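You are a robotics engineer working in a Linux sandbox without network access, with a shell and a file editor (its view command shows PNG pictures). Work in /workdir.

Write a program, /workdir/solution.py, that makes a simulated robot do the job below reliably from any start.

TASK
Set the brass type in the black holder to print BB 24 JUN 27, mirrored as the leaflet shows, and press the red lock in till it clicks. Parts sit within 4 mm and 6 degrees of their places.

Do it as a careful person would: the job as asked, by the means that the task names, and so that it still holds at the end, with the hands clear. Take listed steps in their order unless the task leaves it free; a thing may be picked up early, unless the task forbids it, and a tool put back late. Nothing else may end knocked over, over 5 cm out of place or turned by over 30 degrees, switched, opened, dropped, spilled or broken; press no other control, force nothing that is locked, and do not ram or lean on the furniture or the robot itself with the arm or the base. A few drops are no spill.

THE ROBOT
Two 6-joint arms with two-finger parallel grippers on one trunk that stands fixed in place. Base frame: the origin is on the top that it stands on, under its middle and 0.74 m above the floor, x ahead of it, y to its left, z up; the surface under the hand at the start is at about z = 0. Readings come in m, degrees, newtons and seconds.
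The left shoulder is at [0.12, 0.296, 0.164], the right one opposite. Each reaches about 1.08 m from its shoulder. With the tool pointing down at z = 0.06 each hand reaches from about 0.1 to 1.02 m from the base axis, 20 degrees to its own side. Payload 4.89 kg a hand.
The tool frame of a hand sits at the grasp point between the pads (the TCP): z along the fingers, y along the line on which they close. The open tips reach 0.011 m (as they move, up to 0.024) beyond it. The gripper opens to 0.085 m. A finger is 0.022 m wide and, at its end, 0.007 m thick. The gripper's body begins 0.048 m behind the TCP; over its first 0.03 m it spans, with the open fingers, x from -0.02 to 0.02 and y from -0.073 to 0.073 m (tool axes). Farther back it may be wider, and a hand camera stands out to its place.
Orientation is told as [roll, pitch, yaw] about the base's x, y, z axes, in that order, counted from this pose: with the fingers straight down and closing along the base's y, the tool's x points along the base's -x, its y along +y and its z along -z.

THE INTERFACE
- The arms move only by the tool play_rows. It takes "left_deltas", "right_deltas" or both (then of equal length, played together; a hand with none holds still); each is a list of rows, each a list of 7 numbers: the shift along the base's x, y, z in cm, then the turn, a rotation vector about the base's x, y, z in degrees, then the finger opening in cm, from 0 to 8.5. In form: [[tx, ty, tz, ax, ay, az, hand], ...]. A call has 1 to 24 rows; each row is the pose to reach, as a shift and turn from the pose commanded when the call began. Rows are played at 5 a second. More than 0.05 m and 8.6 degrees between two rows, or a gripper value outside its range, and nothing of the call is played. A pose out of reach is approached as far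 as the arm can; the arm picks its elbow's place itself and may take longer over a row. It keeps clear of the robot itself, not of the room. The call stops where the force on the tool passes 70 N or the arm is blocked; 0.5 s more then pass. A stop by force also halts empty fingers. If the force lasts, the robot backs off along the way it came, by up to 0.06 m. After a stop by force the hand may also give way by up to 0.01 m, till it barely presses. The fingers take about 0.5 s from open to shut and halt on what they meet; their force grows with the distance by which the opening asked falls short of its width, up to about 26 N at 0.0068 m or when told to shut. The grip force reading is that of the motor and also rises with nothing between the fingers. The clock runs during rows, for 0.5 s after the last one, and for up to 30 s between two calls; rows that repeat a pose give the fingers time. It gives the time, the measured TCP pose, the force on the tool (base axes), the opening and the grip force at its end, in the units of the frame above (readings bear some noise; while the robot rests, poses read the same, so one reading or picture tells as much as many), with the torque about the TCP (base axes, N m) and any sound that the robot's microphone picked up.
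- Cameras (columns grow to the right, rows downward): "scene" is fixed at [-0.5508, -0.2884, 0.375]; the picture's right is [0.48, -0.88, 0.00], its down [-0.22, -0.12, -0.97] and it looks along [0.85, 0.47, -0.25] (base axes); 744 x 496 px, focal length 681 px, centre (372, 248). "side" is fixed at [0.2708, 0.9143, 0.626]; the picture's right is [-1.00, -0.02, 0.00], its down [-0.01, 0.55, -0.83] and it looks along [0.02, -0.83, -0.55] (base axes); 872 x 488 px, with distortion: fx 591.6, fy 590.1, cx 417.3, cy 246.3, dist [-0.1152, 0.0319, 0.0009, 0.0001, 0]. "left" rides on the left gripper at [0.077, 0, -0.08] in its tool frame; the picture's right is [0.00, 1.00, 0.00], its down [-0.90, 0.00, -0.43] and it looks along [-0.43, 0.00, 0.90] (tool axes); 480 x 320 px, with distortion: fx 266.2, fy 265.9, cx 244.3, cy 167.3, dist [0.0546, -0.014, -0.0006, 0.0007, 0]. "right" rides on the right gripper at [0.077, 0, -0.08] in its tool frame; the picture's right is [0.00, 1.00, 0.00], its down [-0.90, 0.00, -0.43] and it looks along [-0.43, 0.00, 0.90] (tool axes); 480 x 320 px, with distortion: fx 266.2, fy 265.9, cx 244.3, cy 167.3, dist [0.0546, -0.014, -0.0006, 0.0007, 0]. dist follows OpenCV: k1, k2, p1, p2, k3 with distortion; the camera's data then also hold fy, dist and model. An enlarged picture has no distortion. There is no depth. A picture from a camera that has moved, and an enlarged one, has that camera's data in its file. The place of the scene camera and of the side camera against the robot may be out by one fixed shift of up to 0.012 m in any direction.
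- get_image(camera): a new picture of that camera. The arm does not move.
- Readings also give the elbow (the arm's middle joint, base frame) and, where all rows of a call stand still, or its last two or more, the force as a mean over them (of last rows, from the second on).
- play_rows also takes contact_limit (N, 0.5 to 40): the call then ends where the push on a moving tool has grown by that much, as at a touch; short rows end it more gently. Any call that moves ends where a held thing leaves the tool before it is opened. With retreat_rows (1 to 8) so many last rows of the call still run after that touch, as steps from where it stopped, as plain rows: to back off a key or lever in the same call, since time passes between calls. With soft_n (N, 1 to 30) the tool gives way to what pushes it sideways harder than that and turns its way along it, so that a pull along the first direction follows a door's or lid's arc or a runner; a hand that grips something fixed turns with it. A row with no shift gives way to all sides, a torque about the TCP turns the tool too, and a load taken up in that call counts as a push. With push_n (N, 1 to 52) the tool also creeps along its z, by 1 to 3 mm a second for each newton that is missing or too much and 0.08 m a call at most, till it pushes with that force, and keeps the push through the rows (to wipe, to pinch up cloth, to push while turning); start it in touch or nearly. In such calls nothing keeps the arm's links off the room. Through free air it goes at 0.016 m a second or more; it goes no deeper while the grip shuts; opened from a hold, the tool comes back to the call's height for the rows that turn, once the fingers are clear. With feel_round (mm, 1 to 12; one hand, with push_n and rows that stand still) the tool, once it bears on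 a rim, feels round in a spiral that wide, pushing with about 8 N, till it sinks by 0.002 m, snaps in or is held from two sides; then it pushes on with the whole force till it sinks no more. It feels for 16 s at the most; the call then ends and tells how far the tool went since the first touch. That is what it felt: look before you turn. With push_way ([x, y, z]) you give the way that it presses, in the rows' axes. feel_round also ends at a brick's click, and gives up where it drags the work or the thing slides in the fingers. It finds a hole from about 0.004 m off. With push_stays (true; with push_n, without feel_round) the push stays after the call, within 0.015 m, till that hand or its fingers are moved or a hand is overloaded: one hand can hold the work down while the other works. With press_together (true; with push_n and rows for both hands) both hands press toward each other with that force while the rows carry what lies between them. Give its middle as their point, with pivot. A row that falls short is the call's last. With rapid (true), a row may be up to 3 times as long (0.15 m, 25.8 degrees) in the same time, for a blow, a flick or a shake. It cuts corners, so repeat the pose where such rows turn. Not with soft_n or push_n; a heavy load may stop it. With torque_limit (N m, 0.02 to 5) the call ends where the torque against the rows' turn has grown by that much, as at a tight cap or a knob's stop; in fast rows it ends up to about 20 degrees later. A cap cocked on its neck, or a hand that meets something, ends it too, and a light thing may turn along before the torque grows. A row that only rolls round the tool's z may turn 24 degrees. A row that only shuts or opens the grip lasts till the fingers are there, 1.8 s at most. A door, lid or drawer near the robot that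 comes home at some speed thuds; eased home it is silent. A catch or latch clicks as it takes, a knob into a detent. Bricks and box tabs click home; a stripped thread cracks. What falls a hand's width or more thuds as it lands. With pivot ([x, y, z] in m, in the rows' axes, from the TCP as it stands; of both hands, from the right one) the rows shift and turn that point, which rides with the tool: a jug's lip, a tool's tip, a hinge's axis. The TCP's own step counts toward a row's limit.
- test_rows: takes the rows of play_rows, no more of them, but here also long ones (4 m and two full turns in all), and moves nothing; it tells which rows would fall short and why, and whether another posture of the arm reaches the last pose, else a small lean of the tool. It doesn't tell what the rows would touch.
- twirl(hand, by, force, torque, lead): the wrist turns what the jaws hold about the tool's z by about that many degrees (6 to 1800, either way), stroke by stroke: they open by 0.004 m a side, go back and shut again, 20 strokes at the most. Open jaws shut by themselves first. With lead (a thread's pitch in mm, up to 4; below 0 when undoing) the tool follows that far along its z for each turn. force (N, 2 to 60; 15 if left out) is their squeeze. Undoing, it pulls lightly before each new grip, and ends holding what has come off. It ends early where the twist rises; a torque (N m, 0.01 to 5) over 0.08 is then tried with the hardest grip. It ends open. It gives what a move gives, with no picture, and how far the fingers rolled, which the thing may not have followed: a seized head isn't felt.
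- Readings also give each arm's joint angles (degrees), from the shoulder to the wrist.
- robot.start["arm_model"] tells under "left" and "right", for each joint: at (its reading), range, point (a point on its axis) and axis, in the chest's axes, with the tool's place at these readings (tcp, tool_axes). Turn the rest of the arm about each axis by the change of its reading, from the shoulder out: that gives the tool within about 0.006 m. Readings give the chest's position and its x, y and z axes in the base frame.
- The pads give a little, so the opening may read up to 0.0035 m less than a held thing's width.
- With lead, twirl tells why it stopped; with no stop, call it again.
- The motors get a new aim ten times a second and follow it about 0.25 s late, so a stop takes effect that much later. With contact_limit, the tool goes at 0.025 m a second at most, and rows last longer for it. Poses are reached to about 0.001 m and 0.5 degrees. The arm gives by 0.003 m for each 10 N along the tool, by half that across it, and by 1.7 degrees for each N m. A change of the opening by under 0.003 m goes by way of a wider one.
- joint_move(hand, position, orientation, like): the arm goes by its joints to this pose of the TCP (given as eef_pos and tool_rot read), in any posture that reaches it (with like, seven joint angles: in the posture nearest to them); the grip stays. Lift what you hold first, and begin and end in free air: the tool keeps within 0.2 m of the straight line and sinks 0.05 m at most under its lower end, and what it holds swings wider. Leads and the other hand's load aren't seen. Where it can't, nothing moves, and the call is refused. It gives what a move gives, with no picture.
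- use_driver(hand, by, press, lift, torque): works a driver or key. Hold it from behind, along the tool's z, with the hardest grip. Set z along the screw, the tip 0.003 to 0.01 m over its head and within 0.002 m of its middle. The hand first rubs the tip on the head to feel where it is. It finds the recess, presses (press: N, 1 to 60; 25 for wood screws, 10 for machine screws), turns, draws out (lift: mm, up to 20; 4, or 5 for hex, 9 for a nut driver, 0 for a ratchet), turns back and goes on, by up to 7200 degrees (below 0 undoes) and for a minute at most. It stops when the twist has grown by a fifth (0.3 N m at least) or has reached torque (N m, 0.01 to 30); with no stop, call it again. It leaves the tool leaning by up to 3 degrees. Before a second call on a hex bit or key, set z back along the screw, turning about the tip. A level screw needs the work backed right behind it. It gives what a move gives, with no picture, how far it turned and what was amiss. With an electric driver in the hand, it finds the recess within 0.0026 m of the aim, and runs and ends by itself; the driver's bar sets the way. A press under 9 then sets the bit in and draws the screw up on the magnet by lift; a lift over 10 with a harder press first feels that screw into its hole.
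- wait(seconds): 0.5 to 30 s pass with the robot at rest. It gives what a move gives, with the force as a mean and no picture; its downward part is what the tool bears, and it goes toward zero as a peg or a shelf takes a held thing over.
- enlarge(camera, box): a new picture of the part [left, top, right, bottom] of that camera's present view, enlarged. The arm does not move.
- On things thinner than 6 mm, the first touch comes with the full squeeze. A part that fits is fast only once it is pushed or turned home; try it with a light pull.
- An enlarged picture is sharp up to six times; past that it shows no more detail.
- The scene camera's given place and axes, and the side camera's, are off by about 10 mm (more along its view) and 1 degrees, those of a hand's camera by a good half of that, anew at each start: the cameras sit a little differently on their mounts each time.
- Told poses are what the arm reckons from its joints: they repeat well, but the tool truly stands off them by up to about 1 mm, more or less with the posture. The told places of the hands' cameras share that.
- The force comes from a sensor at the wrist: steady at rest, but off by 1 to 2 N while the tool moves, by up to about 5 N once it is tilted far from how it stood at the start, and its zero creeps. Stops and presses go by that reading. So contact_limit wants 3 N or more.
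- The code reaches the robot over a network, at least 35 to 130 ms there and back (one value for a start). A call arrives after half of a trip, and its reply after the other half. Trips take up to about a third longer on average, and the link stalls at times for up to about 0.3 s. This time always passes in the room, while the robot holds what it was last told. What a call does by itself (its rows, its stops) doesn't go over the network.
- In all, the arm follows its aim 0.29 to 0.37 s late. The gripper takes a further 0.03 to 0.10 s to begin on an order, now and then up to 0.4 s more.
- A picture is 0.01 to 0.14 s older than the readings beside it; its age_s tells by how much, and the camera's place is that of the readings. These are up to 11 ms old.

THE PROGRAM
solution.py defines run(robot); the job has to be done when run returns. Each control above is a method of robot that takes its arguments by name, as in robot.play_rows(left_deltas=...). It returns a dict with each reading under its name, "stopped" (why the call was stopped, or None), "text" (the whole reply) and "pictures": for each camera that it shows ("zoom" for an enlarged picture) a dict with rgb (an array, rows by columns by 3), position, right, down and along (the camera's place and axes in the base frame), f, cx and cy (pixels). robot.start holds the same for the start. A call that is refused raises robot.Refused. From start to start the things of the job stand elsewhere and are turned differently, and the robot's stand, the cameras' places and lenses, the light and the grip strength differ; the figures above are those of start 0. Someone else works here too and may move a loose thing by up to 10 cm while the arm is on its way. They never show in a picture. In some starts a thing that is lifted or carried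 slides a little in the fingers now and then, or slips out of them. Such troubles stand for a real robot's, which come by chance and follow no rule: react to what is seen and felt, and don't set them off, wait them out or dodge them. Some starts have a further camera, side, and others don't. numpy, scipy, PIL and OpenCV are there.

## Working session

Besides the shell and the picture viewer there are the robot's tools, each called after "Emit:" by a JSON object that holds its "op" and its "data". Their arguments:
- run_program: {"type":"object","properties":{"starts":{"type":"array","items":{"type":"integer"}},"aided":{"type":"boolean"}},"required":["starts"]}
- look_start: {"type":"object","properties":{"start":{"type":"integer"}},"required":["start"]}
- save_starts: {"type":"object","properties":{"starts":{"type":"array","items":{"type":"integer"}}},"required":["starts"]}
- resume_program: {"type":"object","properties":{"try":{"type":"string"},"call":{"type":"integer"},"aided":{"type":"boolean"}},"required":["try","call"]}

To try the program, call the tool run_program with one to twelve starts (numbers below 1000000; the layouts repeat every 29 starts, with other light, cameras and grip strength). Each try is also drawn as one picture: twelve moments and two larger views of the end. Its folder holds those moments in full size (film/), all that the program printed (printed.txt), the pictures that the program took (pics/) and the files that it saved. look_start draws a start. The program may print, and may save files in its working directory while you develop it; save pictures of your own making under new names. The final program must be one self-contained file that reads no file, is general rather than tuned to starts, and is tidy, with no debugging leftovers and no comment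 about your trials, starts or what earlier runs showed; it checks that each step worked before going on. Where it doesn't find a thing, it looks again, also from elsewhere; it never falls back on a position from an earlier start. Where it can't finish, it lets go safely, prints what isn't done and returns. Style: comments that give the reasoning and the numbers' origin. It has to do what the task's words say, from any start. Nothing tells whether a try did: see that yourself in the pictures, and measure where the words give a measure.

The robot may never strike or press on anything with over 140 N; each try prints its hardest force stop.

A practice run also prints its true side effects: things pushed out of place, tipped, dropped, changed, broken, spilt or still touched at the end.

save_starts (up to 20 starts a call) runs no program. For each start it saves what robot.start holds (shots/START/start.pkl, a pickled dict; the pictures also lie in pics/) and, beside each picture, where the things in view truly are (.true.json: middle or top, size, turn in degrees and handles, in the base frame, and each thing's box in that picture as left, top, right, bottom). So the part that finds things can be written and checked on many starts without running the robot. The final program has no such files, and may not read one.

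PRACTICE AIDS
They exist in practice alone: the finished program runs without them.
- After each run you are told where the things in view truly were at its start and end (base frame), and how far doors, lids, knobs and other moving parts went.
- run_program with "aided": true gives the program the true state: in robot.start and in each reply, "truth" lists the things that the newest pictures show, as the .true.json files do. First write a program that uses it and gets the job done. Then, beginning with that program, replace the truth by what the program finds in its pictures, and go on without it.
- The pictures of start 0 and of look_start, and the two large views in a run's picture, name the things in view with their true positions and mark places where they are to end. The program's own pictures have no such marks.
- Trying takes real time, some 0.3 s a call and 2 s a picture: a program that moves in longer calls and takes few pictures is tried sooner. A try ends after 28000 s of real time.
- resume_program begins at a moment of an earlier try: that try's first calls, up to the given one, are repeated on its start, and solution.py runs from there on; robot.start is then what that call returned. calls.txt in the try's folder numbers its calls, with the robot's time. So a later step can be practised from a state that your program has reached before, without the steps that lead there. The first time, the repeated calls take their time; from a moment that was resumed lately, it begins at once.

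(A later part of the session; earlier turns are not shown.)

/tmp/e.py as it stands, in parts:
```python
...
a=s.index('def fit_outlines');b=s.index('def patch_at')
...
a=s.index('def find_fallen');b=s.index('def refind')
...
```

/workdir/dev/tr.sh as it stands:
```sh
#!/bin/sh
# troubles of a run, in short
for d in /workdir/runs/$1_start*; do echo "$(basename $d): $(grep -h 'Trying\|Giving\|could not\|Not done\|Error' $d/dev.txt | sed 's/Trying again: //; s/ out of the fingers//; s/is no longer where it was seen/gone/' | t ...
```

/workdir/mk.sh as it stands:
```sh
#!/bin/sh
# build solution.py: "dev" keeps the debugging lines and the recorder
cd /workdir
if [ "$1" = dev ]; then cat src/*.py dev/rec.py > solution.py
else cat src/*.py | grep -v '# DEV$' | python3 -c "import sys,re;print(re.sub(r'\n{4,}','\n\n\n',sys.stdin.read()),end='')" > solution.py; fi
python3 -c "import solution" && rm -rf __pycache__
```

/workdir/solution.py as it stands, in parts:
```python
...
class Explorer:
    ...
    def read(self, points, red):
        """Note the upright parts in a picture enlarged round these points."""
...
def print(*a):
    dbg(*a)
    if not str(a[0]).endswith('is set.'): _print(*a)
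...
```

Emit:
{"op": "run_program", "data": {"starts": [48,49,50,52,53,54,55,56]}}

```text
start 48: the program ran to its end; ended at 963 s after 740 calls; force stops 0; side effects: none; picture: runs/032_start48/film.png
truly, at the start (base frame, m): figure seven type slug middle [0.202, 0.143, 0.013], turned 171.0 degrees; figure two type slug middle [0.413, 0.334, 0.018], turned -38.0 degrees; june type slug middle [0.19, 0.032, 0.013], turned 112.0 degrees; figure four type slug middle [0.445, 0.035, 0.013], turned -140.0 degrees; figure two type slug middle [0.239, -0.07, 0.013], turned 124.0 degrees; best before type slug middle [0.458, -0.117, 0.013], turned -176.0 degrees; type lock middle [0.135, -0.007, 0.017], turned 98.0 degrees; leaflet middle [0.6, -0.093, 0.133], turned -86.0 degrees; january type slug middle [0.36, -0.315, 0.018], turned -87.0 degrees; word tray middle [0.325, -0.27, 0.006], turned -90.0 degrees; july type slug middle [0.29, -0.225, 0.018], turned -88.0 degrees; figure three type slug middle [0.397, 0.276, 0.018], turned -116.0 degrees; figure five type slug middle [0.361, 0.364, 0.018], turned -112.0 degrees; figure tray middle [0.366, 0.29, 0.006], turned -114.0 degrees
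truly, at the end (base frame, m): figure seven type slug middle [0.325, 0.073, 0.029], turned -90.0 degrees; figure two type slug middle [0.325, -0.02, 0.029], turned -90.0 degrees; june type slug middle [0.325, 0.026, 0.029], turned -90.0 degrees; figure four type slug middle [0.325, -0.004, 0.029], turned -90.0 degrees; figure two type slug middle [0.325, 0.056, 0.029], turned -90.0 degrees; best before type slug middle [0.325, -0.044, 0.029], turned -90.0 degrees; type lock middle [0.325, -0.071, 0.033], turned 90.0 degrees; figure five type slug middle [0.361, 0.364, 0.018], turned -112.0 degrees; january type slug middle [0.36, -0.315, 0.018], turned -87.0 degrees; figure three type slug middle [0.397, 0.276, 0.018], turned -116.0 degrees; figure tray middle [0.366, 0.29, 0.006], turned -114.0 degrees
The holder prints BB 24 JUN 27 and the lock has clicked.
calls 740 cpu 58.3 time 962.7

start 49: the program ran to its end; ended at 981 s after 1070 calls; force stops 0; side effects: none; picture: runs/032_start49/film.png
truly, at the start (base frame, m): figure seven type slug middle [0.359, -0.079, 0.013], turned 84.0 degrees; figure two type slug middle [0.258, 0.362, 0.013], turned -50.0 degrees; june type slug middle [0.065, -0.182, 0.013], turned -16.0 degrees; figure four type slug middle [0.355, 0.179, 0.013], turned 7.0 degrees; figure two type slug middle [0.302, -0.019, 0.013], turned -165.0 degrees; best before type slug middle [0.322, -0.121, 0.013], turned 92.0 degrees; type lock middle [0.324, -0.183, 0.017], turned -149.0 degrees; leaflet middle [0.529, -0.018, 0.133], turned -99.0 degrees; january type slug middle [0.26, -0.415, 0.018], turned -87.0 degrees; word tray middle [0.225, -0.37, 0.006], turned -90.0 degrees; july type slug middle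 [0.19, -0.325, 0.018], turned -88.0 degrees
truly, at the end (base frame, m): figure seven type slug middle [0.225, -0.027, 0.029], turned -90.0 degrees; figure two type slug middle [0.225, -0.12, 0.029], turned -90.0 degrees; june type slug middle [0.225, -0.074, 0.029], turned -90.0 degrees; figure four type slug middle [0.225, -0.104, 0.029], turned -90.0 degrees; figure two type slug middle [0.225, -0.044, 0.029], turned -90.0 degrees; best before type slug middle [0.225, -0.144, 0.029], turned -90.0 degrees; type lock middle [0.225, -0.171, 0.033], turned 90.0 degrees; january type slug middle [0.26, -0.415, 0.018], turned -87.0 degrees; word tray middle [0.225, -0.37, 0.006], turned -90.0 degrees
The holder prints BB 24 JUN 27 and the lock has clicked.
calls 1070 cpu 57.6 time 981.3

start 50: the program ran to its end; ended at 1016 s after 898 calls; force stops 0; side effects: none; picture: runs/032_start50/film.png
truly, at the start (base frame, m): figure seven type slug middle [0.382, -0.068, 0.013], turned 168.0 degrees; figure two type slug middle [0.147, -0.151, 0.013], turned -1.0 degrees; june type slug middle [0.399, -0.127, 0.013], turned 118.0 degrees; figure four type slug middle [0.145, 0.053, 0.018], turned -120.0 degrees; figure two type slug middle [0.296, 0.313, 0.013], turned -107.0 degrees; best before type slug middle [0.232, -0.182, 0.013], turned 63.0 degrees; type lock middle [0.148, -0.207, 0.017], turned -25.0 degrees; leaflet middle [0.586, 0.02, 0.133], turned -87.0 degrees; january type slug middle [0.36, -0.415, 0.018], turned -87.0 degrees; word tray middle [0.325, -0.37, 0.006], turned -90.0 degrees; july type slug middle [0.29, -0.325, 0.018], turned -88.0 degrees
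truly, at the end (base frame, m): figure seven type slug middle [0.325, -0.027, 0.029], turned -90.0 degrees; figure two type slug middle [0.325, -0.044, 0.029], turned -90.0 degrees; june type slug middle [0.325, -0.074, 0.029], turned -91.0 degrees; figure four type slug middle [0.325, -0.104, 0.029], turned -91.0 degrees; figure two type slug middle [0.325, -0.121, 0.029], turned -91.0 degrees; best before type slug middle [0.325, -0.144, 0.029], turned -90.0 degrees; type lock middle [0.325, -0.171, 0.033], turned 90.0 degrees; january type slug middle [0.36, -0.415, 0.018], turned -87.0 degrees; word tray middle [0.325, -0.37, 0.006], turned -90.0 degrees; july type slug middle [0.29, -0.325, 0.018], turned -88.0 degrees
The holder prints BB 24 JUN 27 and the lock has clicked.
calls 898 cpu 66.5 time 1016.2

start 52: the program ran to its end; ended at 1116 s after 972 calls; force stops 0; side effects: none; picture: runs/032_start52/film.png
truly, at the start (base frame, m): figure seven type slug middle [0.145, 0.131, 0.018], turned 58.0 degrees; figure two type slug middle [0.159, -0.037, 0.013], turned -82.0 degrees; june type slug middle [0.168, -0.248, 0.018], turned 48.0 degrees; figure four type slug middle [0.392, -0.036, 0.013], turned 169.0 degrees; figure two type slug middle [0.429, 0.17, 0.013], turned 65.0 degrees; best before type slug middle [0.38, -0.219, 0.013], turned 12.0 degrees; type lock middle [0.218, -0.009, 0.017], turned -44.0 degrees; leaflet middle [0.618, -0.085, 0.133], turned -100.0 degrees; figure three type slug middle [0.246, 0.196, 0.018], turned -116.0 degrees; figure five type slug middle [0.208, 0.283, 0.018], turned -112.0 degrees; january type slug middle [0.24, -0.291, 0.018], turned -107.0 degrees; figure tray middle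 [0.214, 0.21, 0.006], turned -114.0 degrees; july type slug middle [0.205, -0.182, 0.018], turned -108.0 degrees; word tray middle [0.222, -0.237, 0.006], turned -110.0 degrees
truly, at the end (base frame, m): figure seven type slug middle [0.325, 0.073, 0.029], turned -90.0 degrees; figure two type slug middle [0.325, -0.02, 0.029], turned -90.0 degrees; june type slug middle [0.325, 0.026, 0.029], turned -90.0 degrees; figure four type slug middle [0.325, -0.004, 0.029], turned -90.0 degrees; figure two type slug middle [0.325, 0.056, 0.029], turned -90.0 degrees; best before type slug middle [0.325, -0.044, 0.029], turned -90.0 degrees; type lock middle [0.325, -0.071, 0.033], turned -90.0 degrees
The holder prints BB 24 JUN 27 and the lock has clicked.
calls 972 cpu 75.4 time 1115.8

start 53: the program ran to its end; ended at 925 s after 929 calls; force stops 0; side effects: none; picture: runs/032_start53/film.png
truly, at the start (base frame, m): figure seven type slug middle [0.173, 0.145, 0.013], turned -30.0 degrees; figure two type slug middle [0.198, 0.297, 0.018], turned 148.0 degrees; june type slug middle [0.396, -0.243, 0.018], turned 111.0 degrees; figure four type slug middle [0.35, 0.324, 0.018], turned 52.0 degrees; figure two type slug middle [0.441, 0.22, 0.013], turned 106.0 degrees; best before type slug middle [0.154, -0.296, 0.013], turned 1.0 degrees; type lock middle [0.229, 0.076, 0.017], turned -91.0 degrees; leaflet middle [0.617, 0.078, 0.133], turned -82.0 degrees; january type slug middle [0.386, -0.322, 0.018], turned -77.0 degrees; word tray middle [0.344, -0.284, 0.006], turned -80.0 degrees; july type slug middle [0.302, -0.246, 0.018], turned -78.0 degrees
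truly, at the end (base frame, m): figure seven type slug middle [0.325, 0.073, 0.029], turned -90.0 degrees; figure two type slug middle [0.325, -0.02, 0.029], turned -90.0 degrees; june type slug middle [0.325, 0.026, 0.029], turned -90.0 degrees; figure four type slug middle [0.325, -0.004, 0.029], turned -90.0 degrees; figure two type slug middle [0.325, 0.056, 0.029], turned -90.0 degrees; best before type slug middle [0.325, -0.044, 0.029], turned -90.0 degrees; type lock middle [0.325, -0.071, 0.033], turned 90.0 degrees; figure five type slug middle [0.272, 0.391, 0.018], turned -111.0 degrees; january type slug middle [0.386, -0.322, 0.018], turned -77.0 degrees; figure three type slug middle [0.311, 0.303, 0.018], turned -115.0 degrees; figure tray middle [0.279, 0.317, 0.006], turned -113.0 degrees
The holder prints BB 24 JUN 27 and the lock has clicked.
calls 929 cpu 68.5 time 925.0

start 54: the program ran to its end; ended at 830 s after 720 calls; force stops 0; side effects: none; picture: runs/032_start54/film.png
truly, at the start (base frame, m): figure seven type slug middle [0.402, 0.174, 0.013], turned -10.0 degrees; figure two type slug middle [0.164, 0.21, 0.013], turned 64.0 degrees; june type slug middle [0.476, -0.123, 0.013], turned -34.0 degrees; figure four type slug middle [0.45, 0.167, 0.013], turned 70.0 degrees; figure two type slug middle [0.164, 0.051, 0.013], turned 173.0 degrees; best before type slug middle [0.428, 0.09, 0.013], turned -170.0 degrees; type lock middle [0.237, 0.215, 0.017], turned -126.0 degrees; leaflet middle [0.64, 0.13, 0.133], turned -90.0 degrees; figure three type slug middle [0.36, 0.37, 0.018], turned -92.0 degrees; january type slug middle [0.36, -0.215, 0.018], turned -87.0 degrees; figure tray middle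 [0.325, 0.37, 0.006], turned -90.0 degrees; word tray middle [0.325, -0.17, 0.006], turned -90.0 degrees; july type slug middle [0.29, -0.125, 0.018], turned -88.0 degrees; figure five type slug middle [0.29, 0.435, 0.018], turned -88.0 degrees
truly, at the end (base frame, m): figure seven type slug middle [0.325, 0.173, 0.029], turned -90.0 degrees; figure two type slug middle [0.325, 0.156, 0.029], turned -90.0 degrees; june type slug middle [0.325, 0.126, 0.029], turned -90.0 degrees; figure four type slug middle [0.325, 0.096, 0.029], turned -90.0 degrees; figure two type slug middle [0.325, 0.079, 0.029], turned -90.0 degrees; best before type slug middle [0.325, 0.056, 0.029], turned -90.0 degrees; type lock middle [0.325, 0.029, 0.033], turned -90.0 degrees; figure five type slug middle [0.29, 0.435, 0.018], turned -88.0 degrees; figure three type slug middle [0.36, 0.37, 0.018], turned -92.0 degrees; figure tray middle [0.325, 0.37, 0.006], turned -90.0 degrees
The holder prints BB 24 JUN 27 and the lock has clicked.
calls 720 cpu 52.4 time 829.8

start 55: the program ran to its end; ended at 1069 s after 987 calls; force stops 0; side effects: none; picture: runs/032_start55/film.png
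truly, at the start (base frame, m): figure seven type slug middle [0.394, 0.308, 0.013], turned -133.0 degrees; figure two type slug middle [0.4, 0.464, 0.013], turned 25.0 degrees; june type slug middle [0.133, -0.17, 0.013], turned 29.0 degrees; figure four type slug middle [0.292, 0.384, 0.018], turned -135.0 degrees; figure two type slug middle [0.388, 0.112, 0.013], turned -149.0 degrees; best before type slug middle [0.107, -0.232, 0.013], turned -149.0 degrees; type lock middle [0.198, -0.06, 0.017], turned 136.0 degrees; leaflet middle [0.54, 0.134, 0.133], turned -89.0 degrees; figure three type slug middle [0.286, 0.289, 0.018], turned -100.0 degrees; figure tray middle [0.252, 0.294, 0.006], turned -98.0 degrees; figure five type slug middle [0.225, 0.363, 0.018], turned -96.0 degrees; january type slug middle [0.31, -0.265, 0.018], turned -87.0 degrees; word tray middle [0.275, -0.22, 0.006], turned -90.0 degrees; july type slug middle [0.24, -0.175, 0.018], turned -88.0 degrees
truly, at the end (base frame, m): figure seven type slug middle [0.275, 0.123, 0.029], turned -90.0 degrees; figure two type slug middle [0.275, 0.03, 0.029], turned -90.0 degrees; june type slug middle [0.275, 0.076, 0.029], turned -90.0 degrees; figure four type slug middle [0.275, 0.046, 0.029], turned -90.0 degrees; figure two type slug middle [0.275, 0.106, 0.029], turned -90.0 degrees; best before type slug middle [0.275, 0.006, 0.029], turned -90.0 degrees; type lock middle [0.275, -0.021, 0.033], turned -90.0 degrees; figure five type slug middle [0.225, 0.363, 0.018], turned -96.0 degrees; figure three type slug middle [0.286, 0.289, 0.018], turned -100.0 degrees
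The holder prints BB 24 JUN 27 and the lock has clicked.
calls 987 cpu 63.3 time 1069.1

start 56: the program ran to its end; ended at 1063 s after 825 calls; force stops 0; side effects: none; picture: runs/032_start56/film.png
truly, at the start (base frame, m): figure seven type slug middle [0.224, -0.09, 0.013], turned 135.0 degrees; figure two type slug middle [0.436, 0.029, 0.013], turned 62.0 degrees; june type slug middle [0.248, 0.038, 0.013], turned 29.0 degrees; figure four type slug middle [0.222, 0.116, 0.013], turned -102.0 degrees; figure two type slug middle [0.14, 0.017, 0.013], turned 71.0 degrees; best before type slug middle [0.229, -0.026, 0.013], turned 14.0 degrees; type lock middle [0.469, -0.1, 0.017], turned -164.0 degrees; january type slug middle [0.36, -0.315, 0.018], turned -87.0 degrees; leaflet middle [0.634, -0.087, 0.133], turned -84.0 degrees; word tray middle [0.325, -0.27, 0.006], turned -90.0 degrees; july type slug middle [0.29, -0.225, 0.018], turned -88.0 degrees; figure three type slug middle [0.36, 0.27, 0.018], turned -92.0 degrees; figure tray middle [0.325, 0.27, 0.006], turned -90.0 degrees; figure five type slug middle [0.29, 0.335, 0.018], turned -88.0 degrees
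truly, at the end (base frame, m): figure seven type slug middle [0.325, 0.073, 0.029], turned -90.0 degrees; figure two type slug middle [0.325, 0.056, 0.029], turned -90.0 degrees; june type slug middle [0.325, 0.026, 0.029], turned -90.0 degrees; figure four type slug middle [0.325, -0.004, 0.029], turned -90.0 degrees; figure two type slug middle [0.325, -0.02, 0.029], turned -90.0 degrees; best before type slug middle [0.325, -0.044, 0.029], turned -90.0 degrees; type lock middle [0.325, -0.071, 0.033], turned 90.0 degrees; figure five type slug middle [0.29, 0.335, 0.018], turned -88.0 degrees; january type slug middle [0.36, -0.315, 0.018], turned -87.0 degrees; figure three type slug middle [0.36, 0.27, 0.018], turned -92.0 degrees
The holder prints BB 24 JUN 27 and the lock has clicked.
calls 825 cpu 64.3 time 1063.4
```

```bash
cd /workdir; ls runs | tail -9; dev/tr.sh 032 900; grep -h 'pick [A-Za-z0-9]* [a-z]* 4\|as held\|  lean' runs/032_*/dev.txt | cut -c1-130 | head -60
```

```text
031_start51
032_start48
032_start49
032_start50
032_start52
032_start53
032_start54
032_start55
032_start56
032_start48: [120] dropped 2. [265] dropped JUN. [400] dropped 2. [490] dropped BB. [624] dropped lock. 
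032_start49: [125] dropped 2. [164] 2 gone. [472] dropped BB. [587] dropped lock. [794] dropped lock. [907] lock gone. 
032_start50: [122] dropped 2. [213] dropped JUN. [300] JUN gone. [346] dropped 4. [469] dropped 2. [681] dropped lock. [807] lock gone. 
032_start52: [181] JUN slipped. [208] dropped JUN. [323] dropped 4. [436] 2 is not seen in the fingers as it was taken. [437] 2 slipped. [534] dropped BB. [576] BB gone. [737] dropped lock. [802] lock gone. [876] dropped lock. 
032_start53: [123] dropped 2. [303] dropped 2. [526] dropped BB. [565] BB gone. [712] dropped lock. [837] dropped lock. 
032_start54: [166] dropped 2. [203] 2 gone. [343] dropped 2. [464] dropped BB. [572] dropped lock. [650] dropped lock. 
032_start55: [111] 2 gone. [180] dropped 4. [280] dropped 2. [501] dropped BB. [541] BB gone. [595] BB gone. [703] dropped lock. [779] dropped lock. 
032_start56: [121] dropped 2. [218] dropped JUN. [305] JUN gone. [453] dropped BB. [496] BB gone. [657] dropped lock. [757] dropped lock. 
[155] pick 2 left 4 0.3 0.0359 3
[164] as held ([400.65, -4.96, 37.94], [116.45, 134.68, -2.18])
[323]   lean JUN ([326.15, 23.93, 34.27], [26.79, -28.28, -88.67]) [-0.57  0.02  0.82]
[324] pick JUN left 4 0.3 0.0379 3
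[332] as held ([399.96, -5.03, 35.66], [-129.11, -124.83, 0.31])
[528] pick BB right 4 0.3 0.0382 3
[536] as held ([399.63, -15.13, 35.37], [-126.39, 126.89, -1.65])
[159] pick 2 left 4 0.3 0.032 3
[198] pick 2 left 4 0.3 0.032 3
[206] as held ([299.96, -65.22, 36.47], [-128.28, -125.24, -0.68])
[518] pick BB right 4 0.3 0.0379 3
[526] as held ([299.82, -120.27, 35.62], [-127.46, 126.87, -1.15])
[155] pick 2 right 4 0.3 0.0376 3
[164] as held ([400.11, -64.72, 35.31], [128.23, -126.0, 0.13])
[269]   lean JUN ([327.3, -75.97, 34.3], [27.32, -27.73, -87.47]) [-0.57  0.01  0.82]
[270] pick JUN right 4 0.3 0.0379 3
[279] as held ([400.28, -95.36, 35.39], [126.43, -127.67, -1.32])
[403]   lean 4 ([324.94, -107.0, 33.75], [-20.36, 21.84, -88.22]) [ 0.45 -0.02  0.89]
[404] pick 4 right 4 0.3 0.0367 3
[414] as held ([400.03, -105.06, 38.85], [-127.87, 126.1, 0.44])
[529]   lean 2 ([323.1, -121.9, 33.67], [23.27, -18.84, -86.89]) [-0.45 -0.05  0.89]
[530] pick 2 right 4 0.3 0.0367 3
[540] as held ([400.28, -104.06, 38.26], [127.79, -124.72, 1.12])
[728] pick lock right 4 0.3 0.0436 3
[737] as held ([399.9, -124.49, 35.27], [-127.31, 126.96, -0.72])
[263]   lean JUN ([328.15, 25.29, 33.87], [27.09, -26.01, -86.49]) [-0.56 -0.01  0.83]
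[264] pick JUN right 4 0.3 0.0377 3
[274] as held ([399.93, 25.4, 35.27], [-127.39, 127.02, -0.25])
[380]   lean 4 ([323.82, -8.33, 33.66], [-24.17, 23.99, -87.42]) [0.51 0.   0.86]
[381] pick 4 right 4 0.3 0.0374 3
[390] as held ([399.98, -5.89, 35.93], [-127.05, 125.92, 1.21])
[475] pick 2 right 4 0.3 0.0369 3
[483] as held ([399.79, 0.54, 38.08], [-137.22, 115.33, 0.57])
[571] pick BB right 4 0.3 0.0372 3
[614] pick BB right 4 0.3 0.0373 3
[622] as held ([399.9, -0.11, 36.46], [126.02, -128.24, 1.03])
[935]   lean lock ([325.18, -70.64, 33.77], [-0.0, -0.0, -90.63]) [0. 0. 1.]
[158] pick 2 left 4 0.3 0.0376 3
[167] as held ([400.18, -4.04, 35.89], [124.19, 128.3, -2.5])
[341] pick 2 left 4 0.3 0.038 3
[350] as held ([399.87, -4.32, 35.93], [126.22, 125.03, -2.98])
[563] pick BB right 4 0.3 0.0376 3
[603] pick BB right 4 0.3 0.0377 3
[612] as held ([399.69, -14.8, 36.99], [-131.31, 123.09, 0.23])
[896]   lean lock ([324.66, -70.95, 34.02], [-0.0, -0.0, -91.15]) [0. 0. 1.]
[201] pick 2 left 4 0.3 0.028 3
[237] pick 2 left 4 0.3 0.028 3
[403]   lean 2 ([328.01, 74.78, 34.35], [28.63, -27.51, -93.07]) [-0.58  0.02  0.82]
[404] pick 2 left 4 0.3 0.0379 3
[413] as held ([239.67, 95.8, 35.84], [130.66, 119.84, -4.7])
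[503] pick BB left 4 0.3 0.0374 3
[511] as held ([399.63, 74.6, 35.72], [126.69, 126.09, 0.58])
[609]   lean lock ([325.09, 27.45, 34.08], [0.0, 0.0, 90.99]) [0. 0. 1.]
[317] pick 2 left 4 0.3 0.0371 3
[326] as held ([360.01, 36.27, 37.24], [123.41, 125.93, -4.99])
[253] pick JUN left 4 0.3 0.0368 3
[261] as held ([400.1, -4.85, 35.29], [-127.37, -127.09, 0.74])
[491] pick BB left 4 0.3 0.0376 3
[534] pick BB left 4 0.3 0.0375 3
[542] as held ([400.09, -24.95, 35.65], [127.12, 126.69, -1.61])
```

```bash
cd /workdir; ./mk.sh; wc -l solution.py; awk 'length>100{print FILENAME":"FNR": "length": "$0}' src/*.py | grep -v '# DEV'; python3 - <<'E'
import ast,re
s=open('/workdir/solution.py').read();t=ast.parse(s)
names=set()
for n in ast.walk(t):
    if isinstance(n,(ast.FunctionDef,ast.ClassDef)):names.add(n.name)
    if isinstance(n,ast.Name) and isinstance(n.ctx,ast.Store):names.add(n.id)
    if isinstance(n,ast.Attribute) and isinstance(n.ctx,ast.Store):names.add(n.attr)
    if isinstance(n,ast.alias):names.add(n.asname or n.name)
used={n.id for n in ast.walk(t) if isinstance(n,ast.Name) and isinstance(n.ctx,ast.Load)}|{n.attr for n in ast.walk(t) if isinstance(n,ast.Attribute) and isinstance(n.ctx,ast.Load)}
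print(names-used)
for f in ast.walk(t):
    if isinstance(f,ast.FunctionDef):
        st={n.id for n in ast.walk(f) if isinstance(n,ast.Name) and isinstance(n.ctx,ast.Store)}|{a.arg for a in f.args.args}
        ld={n.id for n in ast.walk(f) if isinstance(n,ast.Name) and isinstance(n.ctx,ast.Load)}
        if st-ld-{'_','self'}:print(f.name,st-ld)
E
grep -n 'dbg\|REC\|fmt(' solution.py; python3 -m pyflakes solution.py 2>&1 | head -3; python3 --version
```

```text
1790 solution.py
src/3_find.py:302: 103:     return [Part(LOCK, pose)] if miss < 1.5 * MM and agreement > 0.5 and ribs(view, pose) > 0.5 else []
src/4_arm.py:48: 104:         self.parking = tool_at((0.38, self.side * 0.56, HIGH + 0.02))   # leaves the other all the table
src/4_arm.py:134: 103:             self.aim = self.pose if astray else nudged(self.aim, 0.1 * np.r_[off[:3, 3], turn_of(off)])
src/4_arm.py:176: 101:         picture = self.robot.enlarge(camera=self.name, box=list(map(float, box)))["pictures"]["zoom"]
src/5_bench.py:68: 105:         tool = (inverse(face) @ level(along, 0, up, quarter * 90 * DEG) @ tool_at((aside, 0, 0), 0, lean)
src/5_bench.py:148: 101:         leaflet = np.max([front, np.abs(x) - LEAFLET[0] / 2, y - LEAFLET[1], z - LEAFLET[2]], axis=0)
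src/5_bench.py:155: 106:         return np.min(gaps + [box_distance(points, part.pose, SIZE[part.kind]) for part in parts], axis=0)
src/5_bench.py:169: 105:                 balls.append(np.pad(apply(pose @ load.pose, corners(SIZE[load.kind])), [(0, 0), (0, 1)]))
src/6_job.py:61: 103:                 arm.move(above(arm.aim, HIGH), tool_at((x, y * arm.side, HIGH + 0.02), 0, pitch * DEG))
src/6_job.py:77: 103:         """A pose that shows the holder 10 degrees above the picture's middle, clear of the fingers."""
src/6_job.py:123: 103:                 if -0.1 < spot[0] < 0.75 and abs(spot[1]) < 0.6 and np.ptp(points, axis=0).max() < 0.2:
src/6_job.py:124: 103:                     self.read(np.vstack([points + corner for corner in corners([0.06, 0.06, 0])]), red)
src/6_job.py:125: 101:                     unread += [(red, rest.mean(axis=0)) for rest, _ in blobs(wide, unknown() & blob)]
src/6_job.py:157: 110:                 if all(view.sight(spot) @ sight < np.cos(38 * DEG) * np.linalg.norm(sight) for view in views):
src/6_job.py:173: 113:         fits = [find_fallen(views, hidden, kind, spot, bench) for kind in bench.missing if (kind == LOCK) == red]
src/6_job.py:219: 103:         return refind(view, kind, guess, lying(guess) if spread is None else spread, reach, self.bench)
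src/6_job.py:258: 109:             failures = sum(np.all(np.less(between(tool, other), (0.01, 10 * DEG))) for other in self.blocked)
src/6_job.py:333: 101:         """Put the held part on the bare table, as upright as can be and turned for its next grip."""
src/6_job.py:415: 103:         holder, agreement = fit(view, bench.holder, holder_edges, [MM, MM, 0.3 * MM, 1e-3, 1e-3, 3e-3],
src/6_job.py:416: 103:                                 [2 * MM, 1.2 * MM, 0.8 * MM], bench.hidden(view, bench.parts + [held]))
{'_', 'is_upright', 'run', 'apart'}
python3.13: No module named pyflakes
Python 3.13.15
```

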